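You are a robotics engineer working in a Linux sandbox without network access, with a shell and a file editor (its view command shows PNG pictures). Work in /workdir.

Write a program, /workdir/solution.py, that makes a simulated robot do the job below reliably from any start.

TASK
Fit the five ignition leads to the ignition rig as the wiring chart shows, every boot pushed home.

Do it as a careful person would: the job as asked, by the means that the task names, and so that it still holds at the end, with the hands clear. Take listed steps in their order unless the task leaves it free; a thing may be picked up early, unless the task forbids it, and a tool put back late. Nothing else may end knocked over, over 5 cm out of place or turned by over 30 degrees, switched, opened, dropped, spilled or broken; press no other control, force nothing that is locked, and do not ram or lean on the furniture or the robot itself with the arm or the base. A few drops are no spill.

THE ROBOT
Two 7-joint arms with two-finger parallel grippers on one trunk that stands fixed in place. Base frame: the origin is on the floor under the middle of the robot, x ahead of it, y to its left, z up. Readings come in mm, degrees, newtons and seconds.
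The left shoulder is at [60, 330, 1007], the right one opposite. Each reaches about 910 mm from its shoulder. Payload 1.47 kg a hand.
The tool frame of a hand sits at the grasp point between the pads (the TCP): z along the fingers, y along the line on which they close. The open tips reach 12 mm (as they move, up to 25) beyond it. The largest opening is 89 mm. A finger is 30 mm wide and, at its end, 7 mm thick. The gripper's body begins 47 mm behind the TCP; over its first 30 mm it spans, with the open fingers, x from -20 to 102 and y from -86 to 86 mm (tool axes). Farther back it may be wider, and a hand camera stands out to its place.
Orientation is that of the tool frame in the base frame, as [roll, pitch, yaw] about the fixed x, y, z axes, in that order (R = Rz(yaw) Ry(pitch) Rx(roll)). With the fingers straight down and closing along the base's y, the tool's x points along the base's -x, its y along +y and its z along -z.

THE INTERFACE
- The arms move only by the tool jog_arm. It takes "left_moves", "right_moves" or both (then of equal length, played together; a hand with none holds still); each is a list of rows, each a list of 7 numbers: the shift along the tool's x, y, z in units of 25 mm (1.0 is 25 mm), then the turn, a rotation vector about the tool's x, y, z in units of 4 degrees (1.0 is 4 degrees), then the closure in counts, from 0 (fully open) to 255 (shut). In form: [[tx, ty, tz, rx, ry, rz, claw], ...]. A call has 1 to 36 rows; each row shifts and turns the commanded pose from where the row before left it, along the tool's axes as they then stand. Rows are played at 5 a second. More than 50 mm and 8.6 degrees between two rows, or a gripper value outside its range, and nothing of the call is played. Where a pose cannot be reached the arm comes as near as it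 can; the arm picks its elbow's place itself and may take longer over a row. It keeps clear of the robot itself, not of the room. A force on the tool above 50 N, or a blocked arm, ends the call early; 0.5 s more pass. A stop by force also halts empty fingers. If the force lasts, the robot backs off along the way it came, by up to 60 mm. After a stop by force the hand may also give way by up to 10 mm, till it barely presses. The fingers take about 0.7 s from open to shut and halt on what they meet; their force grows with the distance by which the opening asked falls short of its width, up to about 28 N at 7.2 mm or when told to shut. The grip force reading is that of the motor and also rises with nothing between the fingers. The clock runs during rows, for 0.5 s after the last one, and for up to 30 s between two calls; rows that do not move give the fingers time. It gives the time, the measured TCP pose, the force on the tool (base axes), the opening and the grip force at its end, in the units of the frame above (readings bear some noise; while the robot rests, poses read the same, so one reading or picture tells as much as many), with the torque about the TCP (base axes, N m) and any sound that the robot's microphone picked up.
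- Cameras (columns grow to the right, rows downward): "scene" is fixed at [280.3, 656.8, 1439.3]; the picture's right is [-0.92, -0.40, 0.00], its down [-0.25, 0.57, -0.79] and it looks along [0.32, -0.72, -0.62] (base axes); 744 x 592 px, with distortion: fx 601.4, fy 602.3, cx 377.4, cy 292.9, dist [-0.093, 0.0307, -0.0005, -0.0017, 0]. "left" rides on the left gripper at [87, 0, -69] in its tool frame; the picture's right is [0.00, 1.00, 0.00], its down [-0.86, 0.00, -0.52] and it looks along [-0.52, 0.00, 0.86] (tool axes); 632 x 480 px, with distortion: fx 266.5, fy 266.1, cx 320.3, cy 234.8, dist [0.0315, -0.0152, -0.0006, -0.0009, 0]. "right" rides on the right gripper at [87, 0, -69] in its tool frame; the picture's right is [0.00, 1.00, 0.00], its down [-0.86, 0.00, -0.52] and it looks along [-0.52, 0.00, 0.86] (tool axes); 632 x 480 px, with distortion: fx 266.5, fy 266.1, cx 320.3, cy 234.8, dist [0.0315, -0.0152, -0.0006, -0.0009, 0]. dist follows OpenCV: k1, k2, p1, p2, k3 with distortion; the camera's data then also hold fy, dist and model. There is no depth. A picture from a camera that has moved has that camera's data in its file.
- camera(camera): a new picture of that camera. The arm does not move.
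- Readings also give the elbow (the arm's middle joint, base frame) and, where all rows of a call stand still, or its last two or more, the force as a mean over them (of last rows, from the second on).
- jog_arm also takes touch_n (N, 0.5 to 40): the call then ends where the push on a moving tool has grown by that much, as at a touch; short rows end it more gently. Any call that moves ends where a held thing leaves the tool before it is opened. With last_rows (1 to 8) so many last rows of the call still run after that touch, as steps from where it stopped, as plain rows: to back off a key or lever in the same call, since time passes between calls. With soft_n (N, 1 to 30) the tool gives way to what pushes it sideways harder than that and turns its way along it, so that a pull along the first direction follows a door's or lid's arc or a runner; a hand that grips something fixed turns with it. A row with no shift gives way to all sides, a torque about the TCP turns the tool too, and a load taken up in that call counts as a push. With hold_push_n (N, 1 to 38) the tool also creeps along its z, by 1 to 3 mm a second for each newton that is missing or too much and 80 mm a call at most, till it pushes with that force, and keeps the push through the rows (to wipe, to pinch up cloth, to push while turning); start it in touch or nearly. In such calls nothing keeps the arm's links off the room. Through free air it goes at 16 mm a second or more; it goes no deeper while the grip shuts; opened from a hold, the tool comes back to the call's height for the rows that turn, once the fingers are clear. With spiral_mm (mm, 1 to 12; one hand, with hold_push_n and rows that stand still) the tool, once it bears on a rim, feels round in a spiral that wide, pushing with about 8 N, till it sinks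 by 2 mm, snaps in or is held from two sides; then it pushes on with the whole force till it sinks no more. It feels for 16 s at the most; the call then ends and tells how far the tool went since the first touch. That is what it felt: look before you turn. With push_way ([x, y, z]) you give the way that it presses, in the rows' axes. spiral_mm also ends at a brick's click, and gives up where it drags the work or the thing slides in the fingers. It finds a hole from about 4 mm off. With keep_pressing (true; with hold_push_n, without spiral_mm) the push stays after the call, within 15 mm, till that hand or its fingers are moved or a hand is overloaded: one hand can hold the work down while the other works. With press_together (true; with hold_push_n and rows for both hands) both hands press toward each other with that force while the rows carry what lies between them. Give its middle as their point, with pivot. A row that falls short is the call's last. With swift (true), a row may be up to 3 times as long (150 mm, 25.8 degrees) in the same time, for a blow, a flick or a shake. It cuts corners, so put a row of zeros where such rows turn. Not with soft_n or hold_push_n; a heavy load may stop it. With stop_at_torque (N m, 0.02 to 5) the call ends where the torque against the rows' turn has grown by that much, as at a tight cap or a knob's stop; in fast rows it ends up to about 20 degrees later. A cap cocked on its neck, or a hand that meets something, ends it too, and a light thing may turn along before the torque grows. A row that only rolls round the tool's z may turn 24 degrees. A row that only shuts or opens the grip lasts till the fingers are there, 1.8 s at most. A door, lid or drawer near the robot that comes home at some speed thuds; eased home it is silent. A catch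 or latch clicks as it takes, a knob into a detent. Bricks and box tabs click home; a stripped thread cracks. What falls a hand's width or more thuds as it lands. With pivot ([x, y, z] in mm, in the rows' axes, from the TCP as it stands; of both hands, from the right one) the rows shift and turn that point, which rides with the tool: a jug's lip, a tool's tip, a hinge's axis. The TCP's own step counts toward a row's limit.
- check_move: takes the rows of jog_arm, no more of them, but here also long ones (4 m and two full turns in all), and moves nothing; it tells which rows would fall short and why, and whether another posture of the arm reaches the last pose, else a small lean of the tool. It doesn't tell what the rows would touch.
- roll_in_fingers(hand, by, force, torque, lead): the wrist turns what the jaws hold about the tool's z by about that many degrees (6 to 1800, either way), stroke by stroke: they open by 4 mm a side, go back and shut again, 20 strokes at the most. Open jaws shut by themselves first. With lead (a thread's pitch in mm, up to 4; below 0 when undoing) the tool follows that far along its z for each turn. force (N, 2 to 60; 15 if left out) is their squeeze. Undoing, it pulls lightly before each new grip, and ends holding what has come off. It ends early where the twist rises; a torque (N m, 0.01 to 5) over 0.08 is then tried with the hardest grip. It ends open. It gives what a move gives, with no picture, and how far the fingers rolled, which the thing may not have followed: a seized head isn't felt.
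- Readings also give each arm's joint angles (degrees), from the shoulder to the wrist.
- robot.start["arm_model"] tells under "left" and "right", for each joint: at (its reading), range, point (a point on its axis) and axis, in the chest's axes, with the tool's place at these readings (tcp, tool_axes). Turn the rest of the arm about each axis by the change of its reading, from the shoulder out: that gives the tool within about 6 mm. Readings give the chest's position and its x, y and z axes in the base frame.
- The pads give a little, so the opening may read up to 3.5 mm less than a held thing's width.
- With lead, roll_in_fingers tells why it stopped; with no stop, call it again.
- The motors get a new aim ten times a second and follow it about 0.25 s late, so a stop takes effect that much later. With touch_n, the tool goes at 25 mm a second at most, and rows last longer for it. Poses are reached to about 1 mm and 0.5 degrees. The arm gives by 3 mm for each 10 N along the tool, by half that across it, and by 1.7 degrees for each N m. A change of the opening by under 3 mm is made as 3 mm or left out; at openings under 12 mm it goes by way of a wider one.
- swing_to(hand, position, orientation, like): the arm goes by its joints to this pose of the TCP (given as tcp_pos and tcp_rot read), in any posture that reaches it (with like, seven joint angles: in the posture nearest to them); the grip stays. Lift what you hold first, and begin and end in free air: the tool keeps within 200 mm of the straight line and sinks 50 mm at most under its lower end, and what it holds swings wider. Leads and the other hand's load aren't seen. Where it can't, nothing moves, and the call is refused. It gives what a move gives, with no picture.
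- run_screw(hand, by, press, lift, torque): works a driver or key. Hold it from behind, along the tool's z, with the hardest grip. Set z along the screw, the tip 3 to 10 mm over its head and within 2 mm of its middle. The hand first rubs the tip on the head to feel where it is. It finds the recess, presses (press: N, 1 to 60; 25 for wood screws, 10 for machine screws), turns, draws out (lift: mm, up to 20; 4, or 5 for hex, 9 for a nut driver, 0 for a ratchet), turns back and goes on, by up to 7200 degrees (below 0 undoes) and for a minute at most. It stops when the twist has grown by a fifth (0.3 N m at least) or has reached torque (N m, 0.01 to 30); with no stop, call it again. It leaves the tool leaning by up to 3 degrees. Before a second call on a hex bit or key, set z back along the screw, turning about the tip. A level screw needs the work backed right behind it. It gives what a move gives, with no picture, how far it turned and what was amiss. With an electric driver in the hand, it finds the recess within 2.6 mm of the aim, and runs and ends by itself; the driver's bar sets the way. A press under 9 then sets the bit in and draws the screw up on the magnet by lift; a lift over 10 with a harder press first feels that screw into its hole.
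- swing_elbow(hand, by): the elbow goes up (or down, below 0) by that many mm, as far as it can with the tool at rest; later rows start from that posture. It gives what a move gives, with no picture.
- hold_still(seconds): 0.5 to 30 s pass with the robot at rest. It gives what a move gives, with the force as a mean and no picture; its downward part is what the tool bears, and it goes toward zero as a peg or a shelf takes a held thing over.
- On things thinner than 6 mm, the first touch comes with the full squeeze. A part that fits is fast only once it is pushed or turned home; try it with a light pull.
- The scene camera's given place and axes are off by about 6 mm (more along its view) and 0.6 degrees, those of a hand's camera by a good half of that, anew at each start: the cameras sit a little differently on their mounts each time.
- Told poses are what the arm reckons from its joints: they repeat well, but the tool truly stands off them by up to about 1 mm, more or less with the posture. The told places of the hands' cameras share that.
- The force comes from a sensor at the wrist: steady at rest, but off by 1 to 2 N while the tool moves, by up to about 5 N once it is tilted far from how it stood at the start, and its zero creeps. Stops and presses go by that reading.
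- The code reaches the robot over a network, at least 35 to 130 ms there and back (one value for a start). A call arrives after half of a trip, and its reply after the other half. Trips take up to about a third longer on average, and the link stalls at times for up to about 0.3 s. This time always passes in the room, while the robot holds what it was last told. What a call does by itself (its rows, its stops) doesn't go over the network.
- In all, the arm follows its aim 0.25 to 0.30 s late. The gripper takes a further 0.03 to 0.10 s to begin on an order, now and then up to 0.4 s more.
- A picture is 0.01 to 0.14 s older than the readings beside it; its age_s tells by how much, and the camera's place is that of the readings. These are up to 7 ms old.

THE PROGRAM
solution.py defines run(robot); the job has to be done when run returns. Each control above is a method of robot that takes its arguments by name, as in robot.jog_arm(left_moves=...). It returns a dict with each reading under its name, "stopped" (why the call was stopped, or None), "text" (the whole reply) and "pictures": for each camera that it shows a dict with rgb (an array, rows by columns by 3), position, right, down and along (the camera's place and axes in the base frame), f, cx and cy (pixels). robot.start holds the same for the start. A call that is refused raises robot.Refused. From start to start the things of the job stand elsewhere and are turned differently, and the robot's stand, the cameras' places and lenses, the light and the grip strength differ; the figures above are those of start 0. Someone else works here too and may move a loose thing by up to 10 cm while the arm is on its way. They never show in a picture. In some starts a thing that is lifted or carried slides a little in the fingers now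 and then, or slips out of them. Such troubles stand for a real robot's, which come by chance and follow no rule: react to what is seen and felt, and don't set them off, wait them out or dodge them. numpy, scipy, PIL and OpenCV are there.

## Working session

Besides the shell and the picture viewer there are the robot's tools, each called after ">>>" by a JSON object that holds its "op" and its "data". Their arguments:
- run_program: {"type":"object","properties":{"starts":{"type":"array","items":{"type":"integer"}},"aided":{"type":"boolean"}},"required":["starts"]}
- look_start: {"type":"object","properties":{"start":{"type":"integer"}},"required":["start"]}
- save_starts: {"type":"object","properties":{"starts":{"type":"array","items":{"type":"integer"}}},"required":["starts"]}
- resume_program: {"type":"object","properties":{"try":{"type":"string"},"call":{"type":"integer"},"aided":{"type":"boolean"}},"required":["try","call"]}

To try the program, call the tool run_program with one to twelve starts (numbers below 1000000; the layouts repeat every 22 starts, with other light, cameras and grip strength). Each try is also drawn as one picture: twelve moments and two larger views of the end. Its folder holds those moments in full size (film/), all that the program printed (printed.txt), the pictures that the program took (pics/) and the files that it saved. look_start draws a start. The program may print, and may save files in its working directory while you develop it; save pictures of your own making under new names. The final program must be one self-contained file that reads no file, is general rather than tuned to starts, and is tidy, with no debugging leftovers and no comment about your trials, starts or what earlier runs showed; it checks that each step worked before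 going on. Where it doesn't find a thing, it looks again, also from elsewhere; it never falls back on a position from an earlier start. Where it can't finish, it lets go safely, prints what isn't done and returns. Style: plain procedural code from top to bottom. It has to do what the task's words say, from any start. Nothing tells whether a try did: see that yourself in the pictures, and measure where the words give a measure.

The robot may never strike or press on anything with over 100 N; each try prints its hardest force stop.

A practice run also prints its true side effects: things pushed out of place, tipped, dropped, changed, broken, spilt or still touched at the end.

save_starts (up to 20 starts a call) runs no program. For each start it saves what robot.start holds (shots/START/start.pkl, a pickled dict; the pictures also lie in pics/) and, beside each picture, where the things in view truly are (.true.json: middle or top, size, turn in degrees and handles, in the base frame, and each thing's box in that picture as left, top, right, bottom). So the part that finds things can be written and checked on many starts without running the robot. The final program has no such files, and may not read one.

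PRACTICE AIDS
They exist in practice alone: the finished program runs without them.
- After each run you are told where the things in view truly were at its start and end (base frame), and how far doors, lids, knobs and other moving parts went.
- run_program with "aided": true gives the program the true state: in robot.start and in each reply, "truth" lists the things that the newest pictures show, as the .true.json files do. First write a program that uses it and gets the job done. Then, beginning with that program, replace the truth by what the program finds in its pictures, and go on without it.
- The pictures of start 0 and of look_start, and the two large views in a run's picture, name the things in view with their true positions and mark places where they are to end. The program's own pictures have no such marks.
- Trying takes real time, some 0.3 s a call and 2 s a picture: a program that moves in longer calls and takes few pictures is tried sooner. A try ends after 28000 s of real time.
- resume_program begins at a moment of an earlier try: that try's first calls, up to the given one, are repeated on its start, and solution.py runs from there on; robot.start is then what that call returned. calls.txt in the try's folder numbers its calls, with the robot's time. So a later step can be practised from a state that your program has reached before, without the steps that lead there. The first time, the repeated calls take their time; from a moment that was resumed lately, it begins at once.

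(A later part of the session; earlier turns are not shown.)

>>> {"op": "run_program", "data": {"starts": [44,57,61], "aided": true}}

```text
start 44: the program crashed; ended at 35 s after 23 calls; force stops 0; side effects: none; picture: runs/008_start44/film.png
truly, at the start (base frame, mm): plug lead middle [474.0, -155.0, 744.0]; long boot middle [478.0, 119.0, 748.0], turned -2.0 degrees; short boot middle [464.0, -419.0, 747.0], turned -1.0 degrees; plug lead middle [520.0, -17.0, 744.0]; long boot middle [524.0, 257.0, 748.0], turned -1.0 degrees; short boot middle [511.0, -281.0, 747.0], turned -1.0 degrees; plug lead middle [602.0, 28.0, 744.0]; long boot middle [628.0, 301.0, 748.0], turned -6.0 degrees; short boot middle [571.0, -234.0, 747.0], turned -6.0 degrees; plug lead middle [687.0, -169.0, 744.0]; long boot middle [672.0, 104.0, 748.0], turned -4.0 degrees; short boot middle [726.0, -430.0, 747.0], turned 9.0 degrees; coil lead middle [681.0, -192.0, 746.0]; short boot middle [705.0, -25.0, 747.0], turned -9.0 degrees; short boot middle [646.0, -357.0, 747.0], turned 168.0 degrees
truly, at the end (base frame, mm): plug lead middle [474.0, -155.0, 744.0]; long boot middle [478.0, 119.0, 748.0], turned -2.0 degrees; short boot middle [464.0, -419.0, 747.0], turned -1.0 degrees; plug lead middle [520.0, -17.0, 744.0]; long boot middle [524.0, 257.0, 748.0], turned -1.0 degrees; short boot middle [511.0, -281.0, 747.0], turned -1.0 degrees; plug lead middle [602.0, 28.0, 744.0]; long boot middle [628.0, 301.0, 748.0], turned -6.0 degrees; short boot middle [571.0, -234.0, 747.0], turned -6.0 degrees; plug lead middle [687.0, -169.0, 744.0]; long boot middle [672.0, 104.0, 748.0], turned -4.0 degrees; short boot middle [726.0, -430.0, 747.0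], turned 9.0 degrees; coil lead middle [681.0, -192.0, 746.0]; short boot middle [705.0, -25.0, 747.0], turned -9.0 degrees; short boot middle [646.0, -357.0, 747.0], turned 168.0 degrees; wiring chart middle [988.0, 3.0, 873.0], turned -90.0 degrees

   move 10.1 r [560.2, -250.6, 1029.7] [179.8, 19.9, -179.9] off 0.7 F [-0.2, -0.2, -0.1] w 88.8 j7 -161.1  
   snap 3 right ['look', 'find_rig', 'run']
   move 12.5 r [660.0, -200.0, 890.3] [-179.9, 21.8, -180.0] off 0.5 F [0.0, 0.0, 0.1] w 88.8 j7 -172.5  
   snap 4 right ['find_rig', 'run', '<module>']
guess [ 718.  -170.   799.2] namespace(origin=array([ 722. , -165.8,  797.4]), heading=np.float64(0.0)) ['4', 'middle', 'C']
   move 16.4 r [559.1, 80.2, 1030.0] [-179.9, 20.1, -179.9] off 0.9 F [0.2, -0.2, 0.4] w 88.8 j7 -136.1  
   snap 5 right ['look', 'find_rig', 'run']
   move 19.5 r [663.7, -194.5, 890.3] [-179.8, 21.9, -179.8] off 0.6 F [0.4, 0.1, -0.1] w 88.8 j7 -169.2  
   snap 6 right ['find_rig', 'run', '<module>']
guess [ 721.  -164.   799.2] namespace(origin=array([ 721. , -166.4,  798. ]), heading=np.float64(0.0)) ['4', 'middle', 'C']
   move 23.1 r [651.2, 182.1, 891.4] [-179.9, 22.0, -179.9] off 145.9 F [0.2, -0.3, 0.5] w 88.8 j7 -135.1  
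   snap 7 right ['find_rig', 'run', '<module>']
guess [706.  358.  799.2] namespace(origin=array([686.75363777, 343.6197347 , 783.6       ]), heading=np.float64(3.0)) []
   move 26.5 r [640.1, -100.5, 1028.4] [179.9, 20.1, -180.0] off 1.7 F [0.2, 0.0, -0.1] w 88.8 j7 -155.9  
   snap 8 right ['look', 'find_rig', 'run']
   move 28.8 r [663.2, -197.1, 889.2] [179.9, 21.7, 179.9] off 1.4 F [0.1, -0.1, -0.1] w 88.8 j7 -169.3  
   snap 9 right ['find_rig', 'run', '<module>']
guess [ 721.  -167.   799.2] namespace(origin=array([ 721. , -166.4,  798. ]), heading=np.float64(0.0)) ['4', 'middle', 'C']
   move 32.4 r [439.9, -100.5, 1029.6] [179.7, 20.0, 179.9] off 0.6 F [0.0, 0.1, 0.1] w 88.8 j7 -131.5  
   snap 10 right ['look', 'find_rig', 'run']
   move 35.3 r [663.8, -197.4, 889.7] [-180.0, 22.1, 179.9] off 1.0 F [0.1, 0.0, -0.1] w 88.8 j7 -169.5  
   snap 11 right ['find_rig', 'run', '<module>']
guess [ 721.  -167.   799.2] namespace(origin=array([ 721. , -166.4,  798.6]), heading=np.float64(0.0)) ['4', 'middle', 'C']
Traceback (most recent call last):
  File "solution.py", line 344, in run
    calibrate(job,find_rig(job))
                  ~~~~~~~~^^^^^
  File "solution.py", line 293, in find_rig
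    raise Stuck("the ignition rig was not found")
<run_path>.Stuck: the ignition rig was not found

start 57: the program crashed; ended at 33 s after 23 calls; force stops 0; side effects: none; picture: runs/008_start57/film.png
truly, at the start (base frame, mm): plug lead middle [340.0, 14.0, 744.0]; long boot middle [326.0, 288.0, 748.0], turned 3.0 degrees; short boot middle [349.0, -249.0, 747.0], turned 5.0 degrees; plug lead middle [371.0, 109.0, 744.0]; long boot middle [375.0, 383.0, 748.0], turned -3.0 degrees; short boot middle [386.0, -153.0, 747.0], turned 9.0 degrees; plug lead middle [537.0, 222.0, 746.0]; long boot middle [568.0, 493.0, 748.0], turned -3.0 degrees; short boot middle [478.0, -35.0, 748.0], turned -19.0 degrees; plug lead middle [476.0, 55.0, 744.0]; long boot middle [509.0, 327.0, 748.0], turned -7.0 degrees; short boot middle [439.0, -206.0, 747.0], turned -7.0 degrees; coil lead middle [537.0, 67.0, 745.0]; short boot middle [466.0, 216.0, 749.0], turned 29.0 degrees; short boot middle [562.0, -98.0, 747.0], turned 1.0 degrees
truly, at the end (base frame, mm): plug lead middle [340.0, 14.0, 744.0]; long boot middle [326.0, 288.0, 748.0], turned 3.0 degrees; short boot middle [349.0, -249.0, 747.0], turned 5.0 degrees; plug lead middle [371.0, 109.0, 744.0]; long boot middle [375.0, 383.0, 748.0], turned -3.0 degrees; short boot middle [386.0, -153.0, 747.0], turned 9.0 degrees; plug lead middle [537.0, 222.0, 746.0]; long boot middle [568.0, 493.0, 748.0], turned -3.0 degrees; short boot middle [478.0, -35.0, 748.0], turned -19.0 degrees; plug lead middle [476.0, 55.0, 744.0]; long boot middle [509.0, 327.0, 748.0], turned -7.0 degrees; short boot middle [439.0, -206.0, 747.0], turned -7.0 degrees; coil lead middle [537.0, 67.0, 745.0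]; short boot middle [466.0, 216.0, 749.0], turned 29.0 degrees; short boot middle [562.0, -98.0, 747.0], turned 1.0 degrees; wiring chart middle [858.0, 94.0, 873.0], turned -90.0 degrees
g=np.float64(0.0)) ['4', 'middle', 'C']
   move 9.8 r [560.9, -250.4, 1030.1] [180.0, 20.1, -179.8] off 1.0 F [0.1, -0.3, -0.1] w 88.7 j7 -164.8  
   snap 3 right ['look', 'find_rig', 'run']
   move 12.7 r [510.6, -13.8, 890.4] [179.9, 22.1, 179.9] off 0.3 F [0.2, -0.1, 0.3] w 88.7 j7 -121.0  
   snap 4 right ['find_rig', 'run', '<module>']
guess [568.   16.  799.2] namespace(origin=array([572. ,  33.4, 792. ]), heading=np.float64(0.0)) ['4', 'middle', 'C']
   move 15.6 r [560.1, 80.9, 1029.9] [-179.9, 20.1, -179.8] off 0.9 F [0.4, -0.2, 0.1] w 88.7 j7 -130.1  
   snap 5 right ['look', 'find_rig', 'run']
   move 18.0 r [510.0, 3.7, 890.6] [179.8, 21.8, 179.9] off 0.5 F [0.1, -0.1, 0.2] w 88.7 j7 -120.6  
   snap 6 right ['find_rig', 'run', '<module>']
guess [568.   34.  799.2] namespace(origin=array([572. ,  33.4, 792. ]), heading=np.float64(0.0)) ['4', 'middle', 'C']
   move 21.0 r [640.2, -100.2, 1030.2] [179.9, 19.8, -179.8] off 0.3 F [0.1, 0.0, 0.0] w 88.7 j7 -152.1  
   snap 7 right ['look', 'find_rig', 'run']
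   move 23.5 r [513.5, -4.5, 889.9] [179.9, 22.1, 179.9] off 0.8 F [0.0, 0.0, 0.2] w 88.7 j7 -121.3  
   snap 8 right ['find_rig', 'run', '<module>']
guess [571.   25.  799.2] namespace(origin=array([575. ,  35.2, 789.6]), heading=np.float64(0.0)) ['4', 'middle', 'C']
   move 26.5 r [440.0, -100.2, 1029.8] [179.9, 20.0, 180.0] off 0.3 F [0.3, -0.2, 0.0] w 88.7 j7 -135.4  
   snap 9 right ['look', 'find_rig', 'run']
   move 29.0 r [504.2, -4.5, 890.3] [-179.7, 22.0, 179.8] off 0.6 F [-0.1, -0.3, 0.2] w 88.7 j7 -119.5  
   snap 10 right ['find_rig', 'run', '<module>']
guess [562.   25.  799.2] namespace(origin=array([574. ,  34. , 790.8]), heading=np.float64(0.0)) ['4', 'middle', 'C']
   move 33.0 r [774.5, 20.7, 890.9] [-179.9, 21.9, -179.8] off 111.4 F [0.3, -0.1, 0.1] w 88.7 j7 -148.4  
   snap 11 right ['find_rig', 'run', '<module>']
guess [943.   61.  799.2] namespace(origin=array([935.78503934,  46.02055698, 779.4       ]), heading=np.float64(3.0)) []
Traceback (most recent call last):
  File "solution.py", line 344, in run
    calibrate(job,find_rig(job))
                  ~~~~~~~~^^^^^
  File "solution.py", line 293, in find_rig
    raise Stuck("the ignition rig was not found")
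<run_path>.Stuck: the ignition rig was not found

start 61: the program crashed; ended at 32 s after 23 calls; force stops 0; side effects: none; picture: runs/008_start61/film.png
truly, at the start (base frame, mm): plug lead middle [438.0, 24.0, 744.0]; long boot middle [428.0, 298.0, 748.0], turned 1.0 degrees; short boot middle [441.0, -240.0, 747.0], turned 1.0 degrees; plug lead middle [541.0, -61.0, 744.0]; long boot middle [578.0, 210.0, 755.0], turned -6.0 degrees; short boot middle [526.0, -324.0, 747.0], turned -1.0 degrees; plug lead middle [638.0, 89.0, 771.0]; long boot middle [635.0, 356.0, 748.0], turned 174.0 degrees; short boot middle [714.0, -153.0, 814.0], turned 25.0 degrees; plug lead middle [579.0, 86.0, 744.0]; long boot middle [571.0, 359.0, 748.0], turned -2.0 degrees; short boot middle [565.0, -176.0, 747.0], turned -9.0 degrees; coil lead middle [603.0, -137.0, 744.0]; short boot middle [597.0, 31.0, 748.0], turned 3.0 degrees; short boot middle [612.0, -306.0, 747.0], turned 4.0 degrees
truly, at the end (base frame, mm): plug lead middle [438.0, 24.0, 744.0]; long boot middle [428.0, 298.0, 748.0], turned 1.0 degrees; short boot middle [441.0, -240.0, 747.0], turned 1.0 degrees; plug lead middle [541.0, -61.0, 744.0]; long boot middle [578.0, 210.0, 755.0], turned -6.0 degrees; short boot middle [526.0, -324.0, 747.0], turned -1.0 degrees; plug lead middle [638.0, 89.0, 771.0]; long boot middle [635.0, 356.0, 748.0], turned 174.0 degrees; short boot middle [714.0, -153.0, 814.0], turned 25.0 degrees; plug lead middle [579.0, 86.0, 744.0]; long boot middle [571.0, 359.0, 748.0], turned -2.0 degrees; short boot middle [565.0, -176.0, 747.0], turned -9.0 degrees; coil lead middle [603.0, -137.0, 744.0]; short boot middle [597.0, 31.0, 748.0],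 turned 3.0 degrees; short boot middle [612.0, -306.0, 747.0], turned 4.0 degrees; wiring chart middle [941.0, 66.0, 873.0], turned -93.0 degrees
4, 794.4]), heading=np.float64(0.0)) ['middle', 'C']
   move 9.4 r [559.6, -250.2, 1030.2] [-179.8, 20.0, -179.9] off 0.5 F [0.2, -0.1, -0.1] w 88.8 j7 -160.3  
   snap 3 right ['look', 'find_rig', 'run']
   move 11.8 r [609.5, -97.6, 890.4] [179.9, 21.9, 179.9] off 0.4 F [0.0, -0.1, 0.0] w 88.8 j7 -153.6  
   snap 4 right ['find_rig', 'run', '<module>']
guess [667.  -68.  799.2] namespace(origin=array([675. , -60.8, 794.4]), heading=np.float64(0.0)) ['middle', 'C']
   move 15.2 r [559.9, 80.6, 1030.1] [179.9, 20.0, 179.8] off 0.6 F [0.1, 0.0, -0.1] w 88.8 j7 -137.7  
   snap 5 right ['look', 'find_rig', 'run']
   move 17.9 r [615.3, -89.1, 890.5] [179.9, 21.9, -179.8] off 0.1 F [0.1, 0.0, -0.1] w 88.8 j7 -153.7  
   snap 6 right ['find_rig', 'run', '<module>']
guess [673.  -59.  799.2] namespace(origin=array([673. , -60.8, 795.6]), heading=np.float64(0.0)) ['middle', 'C']
   move 21.2 r [595.7, 231.8, 889.9] [180.0, 21.9, 179.9] off 171.5 F [0.2, 0.0, -0.1] w 88.8 j7 -129.1  
   snap 7 right ['find_rig', 'run', '<module>']
guess [643.  433.  799.2] namespace(origin=array([646.56098045, 437.17699196, 805.2       ]), heading=np.float64(6.0)) []
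   move 24.6 r [640.4, -100.8, 1030.4] [179.8, 20.0, -179.8] off 1.0 F [0.0, 0.0, -0.2] w 88.8 j7 -157.3  
   snap 8 right ['look', 'find_rig', 'run']
   move 26.9 r [613.1, -95.3, 890.8] [180.0, 22.0, 179.9] off 0.8 F [0.1, 0.0, 0.0] w 88.8 j7 -151.7  
   snap 9 right ['find_rig', 'run', '<module>']
guess [670.  -65.  799.2] namespace(origin=array([674. , -61.4, 795. ]), heading=np.float64(0.0)) ['middle', 'C']
   move 29.8 r [440.7, -100.9, 1029.0] [179.9, 20.0, -180.0] off 1.5 F [0.5, -0.1, -0.1] w 88.8 j7 -129.2  
   snap 10 right ['look', 'find_rig', 'run']
   move 32.2 r [609.4, -94.9, 890.4] [-179.9, 21.9, -180.0] off 0.2 F [-0.1, -0.1, 0.1] w 88.8 j7 -151.4  
   snap 11 right ['find_rig', 'run', '<module>']
guess [667.  -65.  799.2] namespace(origin=array([675. , -61.4, 794.4]), heading=np.float64(0.0)) ['middle', 'C']
Traceback (most recent call last):
  File "solution.py", line 344, in run
    calibrate(job,find_rig(job))
                  ~~~~~~~~^^^^^
  File "solution.py", line 293, in find_rig
    raise Stuck("the ignition rig was not found")
<run_path>.Stuck: the ignition rig was not found
```

```bash
cd /workdir; for r in $(ls -d runs/*/ | tail -3); do echo $r; grep -v '^   ' $r/printed.txt | cut -c1-200; grep '   move' $r/printed.txt | awk '{for(i=1;i<=NF;i++) if($i=="off" && $(i+1)>2) print}' | cut -c1-260; done
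```

```text
runs/008_start44/
guess [ 718.  -167.   799.2] namespace(origin=array([ 722. , -165.8,  797.4]), heading=np.float64(0.0)) ['4', 'middle', 'C']
guess [ 718.  -170.   799.2] namespace(origin=array([ 722. , -165.8,  797.4]), heading=np.float64(0.0)) ['4', 'middle', 'C']
guess [ 721.  -164.   799.2] namespace(origin=array([ 721. , -166.4,  798. ]), heading=np.float64(0.0)) ['4', 'middle', 'C']
guess [706.  358.  799.2] namespace(origin=array([686.75363777, 343.6197347 , 783.6       ]), heading=np.float64(3.0)) []
guess [ 721.  -167.   799.2] namespace(origin=array([ 721. , -166.4,  798. ]), heading=np.float64(0.0)) ['4', 'middle', 'C']
guess [ 721.  -167.   799.2] namespace(origin=array([ 721. , -166.4,  798.6]), heading=np.float64(0.0)) ['4', 'middle', 'C']
Traceback (most recent call last):
  File "solution.py", line 344, in run
  File "solution.py", line 293, in find_rig
<run_path>.Stuck: the ignition rig was not found
   move 23.1 r [651.2, 182.1, 891.4] [-179.9, 22.0, -179.9] off 145.9 F [0.2, -0.3, 0.5] w 88.8 j7 -135.1  
runs/008_start57/
guess [565.   28.  799.2] namespace(origin=array([573. ,  34. , 791.4]), heading=np.float64(0.0)) ['4', 'middle', 'C']
guess [568.   16.  799.2] namespace(origin=array([572. ,  33.4, 792. ]), heading=np.float64(0.0)) ['4', 'middle', 'C']
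guess [568.   34.  799.2] namespace(origin=array([572. ,  33.4, 792. ]), heading=np.float64(0.0)) ['4', 'middle', 'C']
guess [571.   25.  799.2] namespace(origin=array([575. ,  35.2, 789.6]), heading=np.float64(0.0)) ['4', 'middle', 'C']
guess [562.   25.  799.2] namespace(origin=array([574. ,  34. , 790.8]), heading=np.float64(0.0)) ['4', 'middle', 'C']
guess [943.   61.  799.2] namespace(origin=array([935.78503934,  46.02055698, 779.4       ]), heading=np.float64(3.0)) []
Traceback (most recent call last):
  File "solution.py", line 344, in run
  File "solution.py", line 293, in find_rig
<run_path>.Stuck: the ignition rig was not found
   move 33.0 r [774.5, 20.7, 890.9] [-179.9, 21.9, -179.8] off 111.4 F [0.3, -0.1, 0.1] w 88.7 j7 -148.4  
runs/008_start61/
guess [667.  -62.  799.2] namespace(origin=array([675. , -61.4, 794.4]), heading=np.float64(0.0)) ['middle', 'C']
guess [667.  -68.  799.2] namespace(origin=array([675. , -60.8, 794.4]), heading=np.float64(0.0)) ['middle', 'C']
guess [673.  -59.  799.2] namespace(origin=array([673. , -60.8, 795.6]), heading=np.float64(0.0)) ['middle', 'C']
guess [643.  433.  799.2] namespace(origin=array([646.56098045, 437.17699196, 805.2       ]), heading=np.float64(6.0)) []
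guess [670.  -65.  799.2] namespace(origin=array([674. , -61.4, 795. ]), heading=np.float64(0.0)) ['middle', 'C']
guess [667.  -65.  799.2] namespace(origin=array([675. , -61.4, 794.4]), heading=np.float64(0.0)) ['middle', 'C']
Traceback (most recent call last):
  File "solution.py", line 344, in run
  File "solution.py", line 293, in find_rig
<run_path>.Stuck: the ignition rig was not found
   move 21.2 r [595.7, 231.8, 889.9] [180.0, 21.9, 179.9] off 171.5 F [0.2, 0.0, -0.1] w 88.8 j7 -129.1  
```

```bash
cd /workdir && ls -la . src dev runs && cat src/a_head.py src/b_geom.py src/c_rig.py
```

```text
.:
total 56
drwxr-xr-x  9 agent agent  4096 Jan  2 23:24 .
drwxr-xr-x 22 root  root   4096 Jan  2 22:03 ..
drwxr-xr-x  2 agent agent  4096 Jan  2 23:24 dev
drwxr-xr-x  2 agent agent  4096 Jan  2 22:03 pics
drwxr-xr-x 10 agent agent  4096 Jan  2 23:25 runs
drwxr-xr-x 42 agent agent  4096 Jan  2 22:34 shots
-rw-r--r--  1 agent agent 16965 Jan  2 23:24 solution.py
drwxr-xr-x  2 agent agent  4096 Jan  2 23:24 src
drwxr-xr-x  3 agent agent  4096 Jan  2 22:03 start0
drwxr-xr-x  2 agent agent  4096 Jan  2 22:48 v

dev:
total 84
drwxr-xr-x 2 agent agent 4096 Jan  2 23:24 .
drwxr-xr-x 9 agent agent 4096 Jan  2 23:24 ..
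-rw-r--r-- 1 agent agent  309 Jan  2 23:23 E25.pkl
-rw-r--r-- 1 agent agent 2764 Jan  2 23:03 base.py
-rw-r--r-- 1 agent agent 1035 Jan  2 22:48 crop.py
-rw-r--r-- 1 agent agent  819 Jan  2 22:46 e1.py
-rw-r--r-- 1 agent agent 1499 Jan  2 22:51 e2.py
-rw-r--r-- 1 agent agent 2048 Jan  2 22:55 e3.py
-rw-r--r-- 1 agent agent 1315 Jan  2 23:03 e4.py
-rw-r--r-- 1 agent agent 1620 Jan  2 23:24 e5.py
-rw-r--r-- 1 agent agent  574 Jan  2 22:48 mont.py
-rw-r--r-- 1 agent agent  435 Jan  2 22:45 sheet.py
-rw-r--r-- 1 agent agent  641 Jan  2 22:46 t1.py
-rw-r--r-- 1 agent agent  219 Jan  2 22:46 t2.py
-rw-r--r-- 1 agent agent  490 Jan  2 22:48 t3.py
-rw-r--r-- 1 agent agent  869 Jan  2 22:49 t4.py
-rw-r--r-- 1 agent agent 2482 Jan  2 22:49 t5.py
-rw-r--r-- 1 agent agent  763 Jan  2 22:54 t6.py
-rw-r--r-- 1 agent agent  976 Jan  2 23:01 t7.py
-rw-r--r-- 1 agent agent 2466 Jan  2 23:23 t8.py
-rw-r--r-- 1 agent agent 2545 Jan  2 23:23 u.py

runs:
total 40
drwxr-xr-x 10 agent agent 4096 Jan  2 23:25 .
drwxr-xr-x  9 agent agent 4096 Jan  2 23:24 ..
drwxr-xr-x  4 agent agent 4096 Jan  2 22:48 003_start3
drwxr-xr-x  4 agent agent 4096 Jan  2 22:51 004_start3
drwxr-xr-x  4 agent agent 4096 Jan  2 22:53 005_start3
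drwxr-xr-x  4 agent agent 4096 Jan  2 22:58 006_start3
drwxr-xr-x  4 agent agent 4096 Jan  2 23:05 007_start25
drwxr-xr-x  4 agent agent 4096 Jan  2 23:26 008_start44
drwxr-xr-x  4 agent agent 4096 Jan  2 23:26 008_start57
drwxr-xr-x  4 agent agent 4096 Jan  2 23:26 008_start61

src:
total 36
drwxr-xr-x 2 agent agent 4096 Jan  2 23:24 .
drwxr-xr-x 9 agent agent 4096 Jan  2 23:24 ..
-rw-r--r-- 1 agent agent  961 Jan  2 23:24 a_head.py
-rw-r--r-- 1 agent agent 2872 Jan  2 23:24 b_geom.py
-rw-r--r-- 1 agent agent 4513 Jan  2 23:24 c_rig.py
-rw-r--r-- 1 agent agent 2958 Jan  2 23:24 d_move.py
-rw-r--r-- 1 agent agent 2790 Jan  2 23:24 e_setup.py
-rw-r--r-- 1 agent agent 1251 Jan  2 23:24 z_dev.py
"""Fit the five ignition leads to the ignition rig as its wiring chart shows.

Lengths are in mm and angles in degrees. The rig frame has its origin in the mouth of the
distributor's middle tower, x into the rig, y to the left and z up.
"""
import itertools
from types import SimpleNamespace

import cv2
import numpy as np
from scipy.optimize import least_squares, linear_sum_assignment
from scipy.spatial.transform import Rotation

HANDS = ("left", "right")
SIDE = {"left": 1.0, "right": -1.0}
UP = np.array([0.0, 0.0, 1.0])
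CAMERA_MOUNT = np.array([87.0, 0.0, -69.0])
CAMERA_AXIS = np.array([-0.518, 0.0, 0.855])
FULL_OPENING = 88.8
USUAL_BENCH_HEIGHT = 740.0

# The rig: where its sockets lie along its front, and how high they are over the bench.
SOCKETS = {"1": 325.0, "2": 265.0, "3": 205.0, "4": 145.0, "A": 60.0, "B": 30.0,
           "middle": 0.0, "C": -30.0, "D": -60.0, "coil": -140.0}
SOCKET_HEIGHT = 59.2
CAP_CENTRE = np.array([54.0, 0.0, 20.0])


# ---------------------------------------------------------------- geometry

def unit(v):
    return v / np.linalg.norm(v, axis=-1, keepdims=True)


def wrap(angle):
    return (angle + 180.0) % 360.0 - 180.0


def heading_vector(heading, pitch=0.0):
    h, p = np.radians(heading), np.radians(pitch)
    return np.array([np.cos(h) * np.cos(p), np.sin(h) * np.cos(p), np.sin(p)])


def heading_of(v):
    return float(np.degrees(np.arctan2(v[1], v[0])))


def turn_about_z(angle):
    return Rotation.from_euler("z", angle, degrees=True).as_matrix()


def tool_axes(heading, lean=0.0, roll=0.0):
    """Fingers down with the camera behind them, leaned forward and rolled about the heading."""
    return Rotation.from_euler("ZXY", [heading, roll, -lean], degrees=True).as_matrix() @ np.diag([-1.0, 1.0, -1.0])


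def from_rig(rig, points):
    return rig.origin + np.asarray(points, float) @ turn_about_z(rig.heading).T


def to_rig(rig, points):
    return (np.asarray(points, float) - rig.origin) @ turn_about_z(rig.heading)


def mouth_of(rig, socket):
    return from_rig(rig, [0.0, SOCKETS[socket], 0.0])


def bench_height(rig):
    return rig.origin[2] - SOCKET_HEIGHT


# ---------------------------------------------------------------- cameras

def view_of(picture, error):
    """A picture with its camera's pose corrected by a mounting error (mm and degrees, camera axes)."""
    axes = np.stack([picture["right"], picture["down"], picture["along"]], 1)
    return SimpleNamespace(
        rgb=picture["rgb"], place=np.asarray(picture["position"]) + axes @ error[:3],
        axes=axes @ Rotation.from_rotvec(error[3:], degrees=True).as_matrix(),
        focal=np.array([picture["f"], picture["fy"]]), centre=np.array([picture["cx"], picture["cy"]]),
        dist=np.asarray(picture["dist"], float))


def project(view, points):
    """Pixels of points; those behind or far beside the camera land outside the picture."""
    q = (points - view.place) @ view.axes
    depth = np.maximum(q[..., 2], 1.0)
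    x, y = np.clip(q[..., 0] / depth, -1.6, 1.6), np.clip(q[..., 1] / depth, -1.3, 1.3)
    k1, k2, p1, p2, _ = view.dist
    r2 = x * x + y * y
    gain = 1 + k1 * r2 + k2 * r2 * r2
    u = x * gain + 2 * p1 * x * y + p2 * (r2 + 2 * x * x)
    v = y * gain + p1 * (r2 + 2 * y * y) + 2 * p2 * x * y
    return np.stack([u, v], -1) * view.focal + view.centre


def in_picture(view, points, margin=0.0):
    pixels = project(view, points)
    return np.all((pixels >= margin) & (pixels <= np.array(view.rgb.shape[1::-1]) - 1 - margin), -1)


def sample(image, pixels, border=cv2.BORDER_CONSTANT):
    """Values of an image at a two-dimensional array of pixels."""
    return cv2.remap(image, pixels.astype(np.float32), None, cv2.INTER_LINEAR, borderMode=border)


def grid(xs, ys, zs):
    return np.stack(np.meshgrid(xs, ys, zs, indexing="ij"), -1).squeeze()


# ---------------------------------------------------------------- finding the rig

def bench_colour(view, height):
    """The colour of the bench's grey top in this picture."""
    points = grid(np.arange(380.0, 700.0, 4.0), np.arange(-350.0, 350.0, 4.0), [height])
    colours = sample(view.rgb, project(view, points)).reshape(-1, 3).astype(np.float32)
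    colours = colours[colours.min(1) > 60]
    return np.median(colours, 0) if len(colours) else np.full(3, 160.0, np.float32)


def distributor_guesses(view):
    """Likely places of the rig's origin, from the distributor's round orange cap."""
    xs, ys = np.arange(400.0, 1000.0, 3.0), np.arange(-500.0, 500.0, 3.0)
    points = grid(xs, ys, [USUAL_BENCH_HEIGHT + SOCKET_HEIGHT + CAP_CENTRE[2]])
    colours = sample(view.rgb, project(view, points)) / bench_colour(view, USUAL_BENCH_HEIGHT)
    red, green, blue = np.moveaxis(colours, -1, 0)
    orange = (red > 1.3 * green) & (red < 3.3 * green) & (red > 0.55) & (green < 1.9 * blue)
    x, y = np.meshgrid(*[np.arange(-63.0, 64.0, 3.0)] * 2, indexing="ij")
    cap, around = np.hypot(x, y) < 38, (np.hypot(x, y) > 48) & (np.hypot(x, y) < 63) & (x > -10)
    score = cv2.filter2D(orange.astype(np.float32), -1, (cap / cap.sum() - around / around.sum()).astype(np.float32))
    guesses = []
    while score.max() > 0.5 and len(guesses) < 2:
        row, column = np.unravel_index(score.argmax(), score.shape)
        guesses.append(points[row, column] - CAP_CENTRE)
        cv2.circle(score, (int(column), int(row)), 25, 0.0, -1)
    return guesses


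def ring_match(view, rig, socket, reach, cell):
    """How well the light ring round a socket's mouth fits at shifts (y, z) of up to reach in the rig's front."""
    inner, outer = (6.1, 7.4) if socket.isdigit() else (4.0, 5.2)
    half, shifts = int((outer + 2.5) / cell), int(reach / cell)
    radius = np.hypot(*np.mgrid[-half:half + 1, -half:half + 1]) * cell
    pattern = np.select([radius < inner, radius < outer], [0.1, 1.0], 0.3).astype(np.float32)
    span = np.arange(-half - shifts, half + shifts + 1) * cell
    patch = sample(view.rgb, project(view, from_rig(rig, grid([0.0], SOCKETS[socket] + span, span))))
    grey = np.sqrt(patch[..., 1:].astype(np.float32).mean(-1) + 5.0)
    return cv2.matchTemplate(grey, cv2.GaussianBlur(pattern, (0, 0), 0.45 / cell), cv2.TM_CCOEFF_NORMED)


def best_shift(match, cell):
    peak = np.array(np.unravel_index(match.argmax(), match.shape))
    return np.r_[0.0, (peak - (len(match) - 1) / 2) * cell]


def find_rings(view, rig, depths, headings=(0.0,)):
    """Pixels of the socket rings in a view, and the rig's pose as this view alone suggests it."""
    sockets = [s for s in SOCKETS if in_picture(view, mouth_of(rig, s), 25)]
    if not sockets:
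        return {}, rig
    best = (-1.0, rig)
    for depth, heading in itertools.product(depths, headings):
        trial = SimpleNamespace(origin=from_rig(rig, [depth, 0.0, 0.0]), heading=rig.heading + heading)
        total = sum(np.maximum(cv2.dilate(ring_match(view, trial, s, 22.0, 0.6), np.ones((3, 3))), 0) ** 3
                    for s in sockets)
        if total.max() > best[0]:
            trial.origin = from_rig(trial, best_shift(total, 0.6))
            best = (total.max(), trial)
    rings = {}
    for socket in sockets:
        match = ring_match(view, best[1], socket, 3.0, 0.2)
        shift = best_shift(match, 0.2)
        if match.max() > 0.6 and np.abs(shift).max() < 2.9:
            rings[socket] = project(view, from_rig(best[1], shift + [0.0, SOCKETS[socket], 0.0]))
    return rings, best[1]


def adjust(job, sightings):
    """Fit the rig's pose and the cameras' mounting errors to the rings seen. Gives the usual miss in pixels."""
    spread = np.tile([4.0, 4.0, 6.0, 0.4, 0.4, 0.4], 2)

    def misses(x):
        rig, rows = SimpleNamespace(origin=x[:3], heading=x[3]), []
        for hand, picture, rings in sightings:
            view = view_of(picture, x[4:10] if hand == "left" else x[10:])
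            rows += [project(view, mouth_of(rig, s)) - pixel for s, pixel in rings.items()]
        return np.r_[np.ravel(rows) / 0.5, x[4:] / spread]

    start = np.r_[job.rig.origin, job.rig.heading, job.camera_error["left"], job.camera_error["right"]]
    fit = least_squares(misses, start, loss="soft_l1", f_scale=1.5)
    job.rig = SimpleNamespace(origin=fit.x[:3], heading=fit.x[3])
    job.camera_error = {"left": fit.x[4:10], "right": fit.x[10:]}
    return 0.5 * float(np.median(np.abs(fit.fun[:-12])))
```

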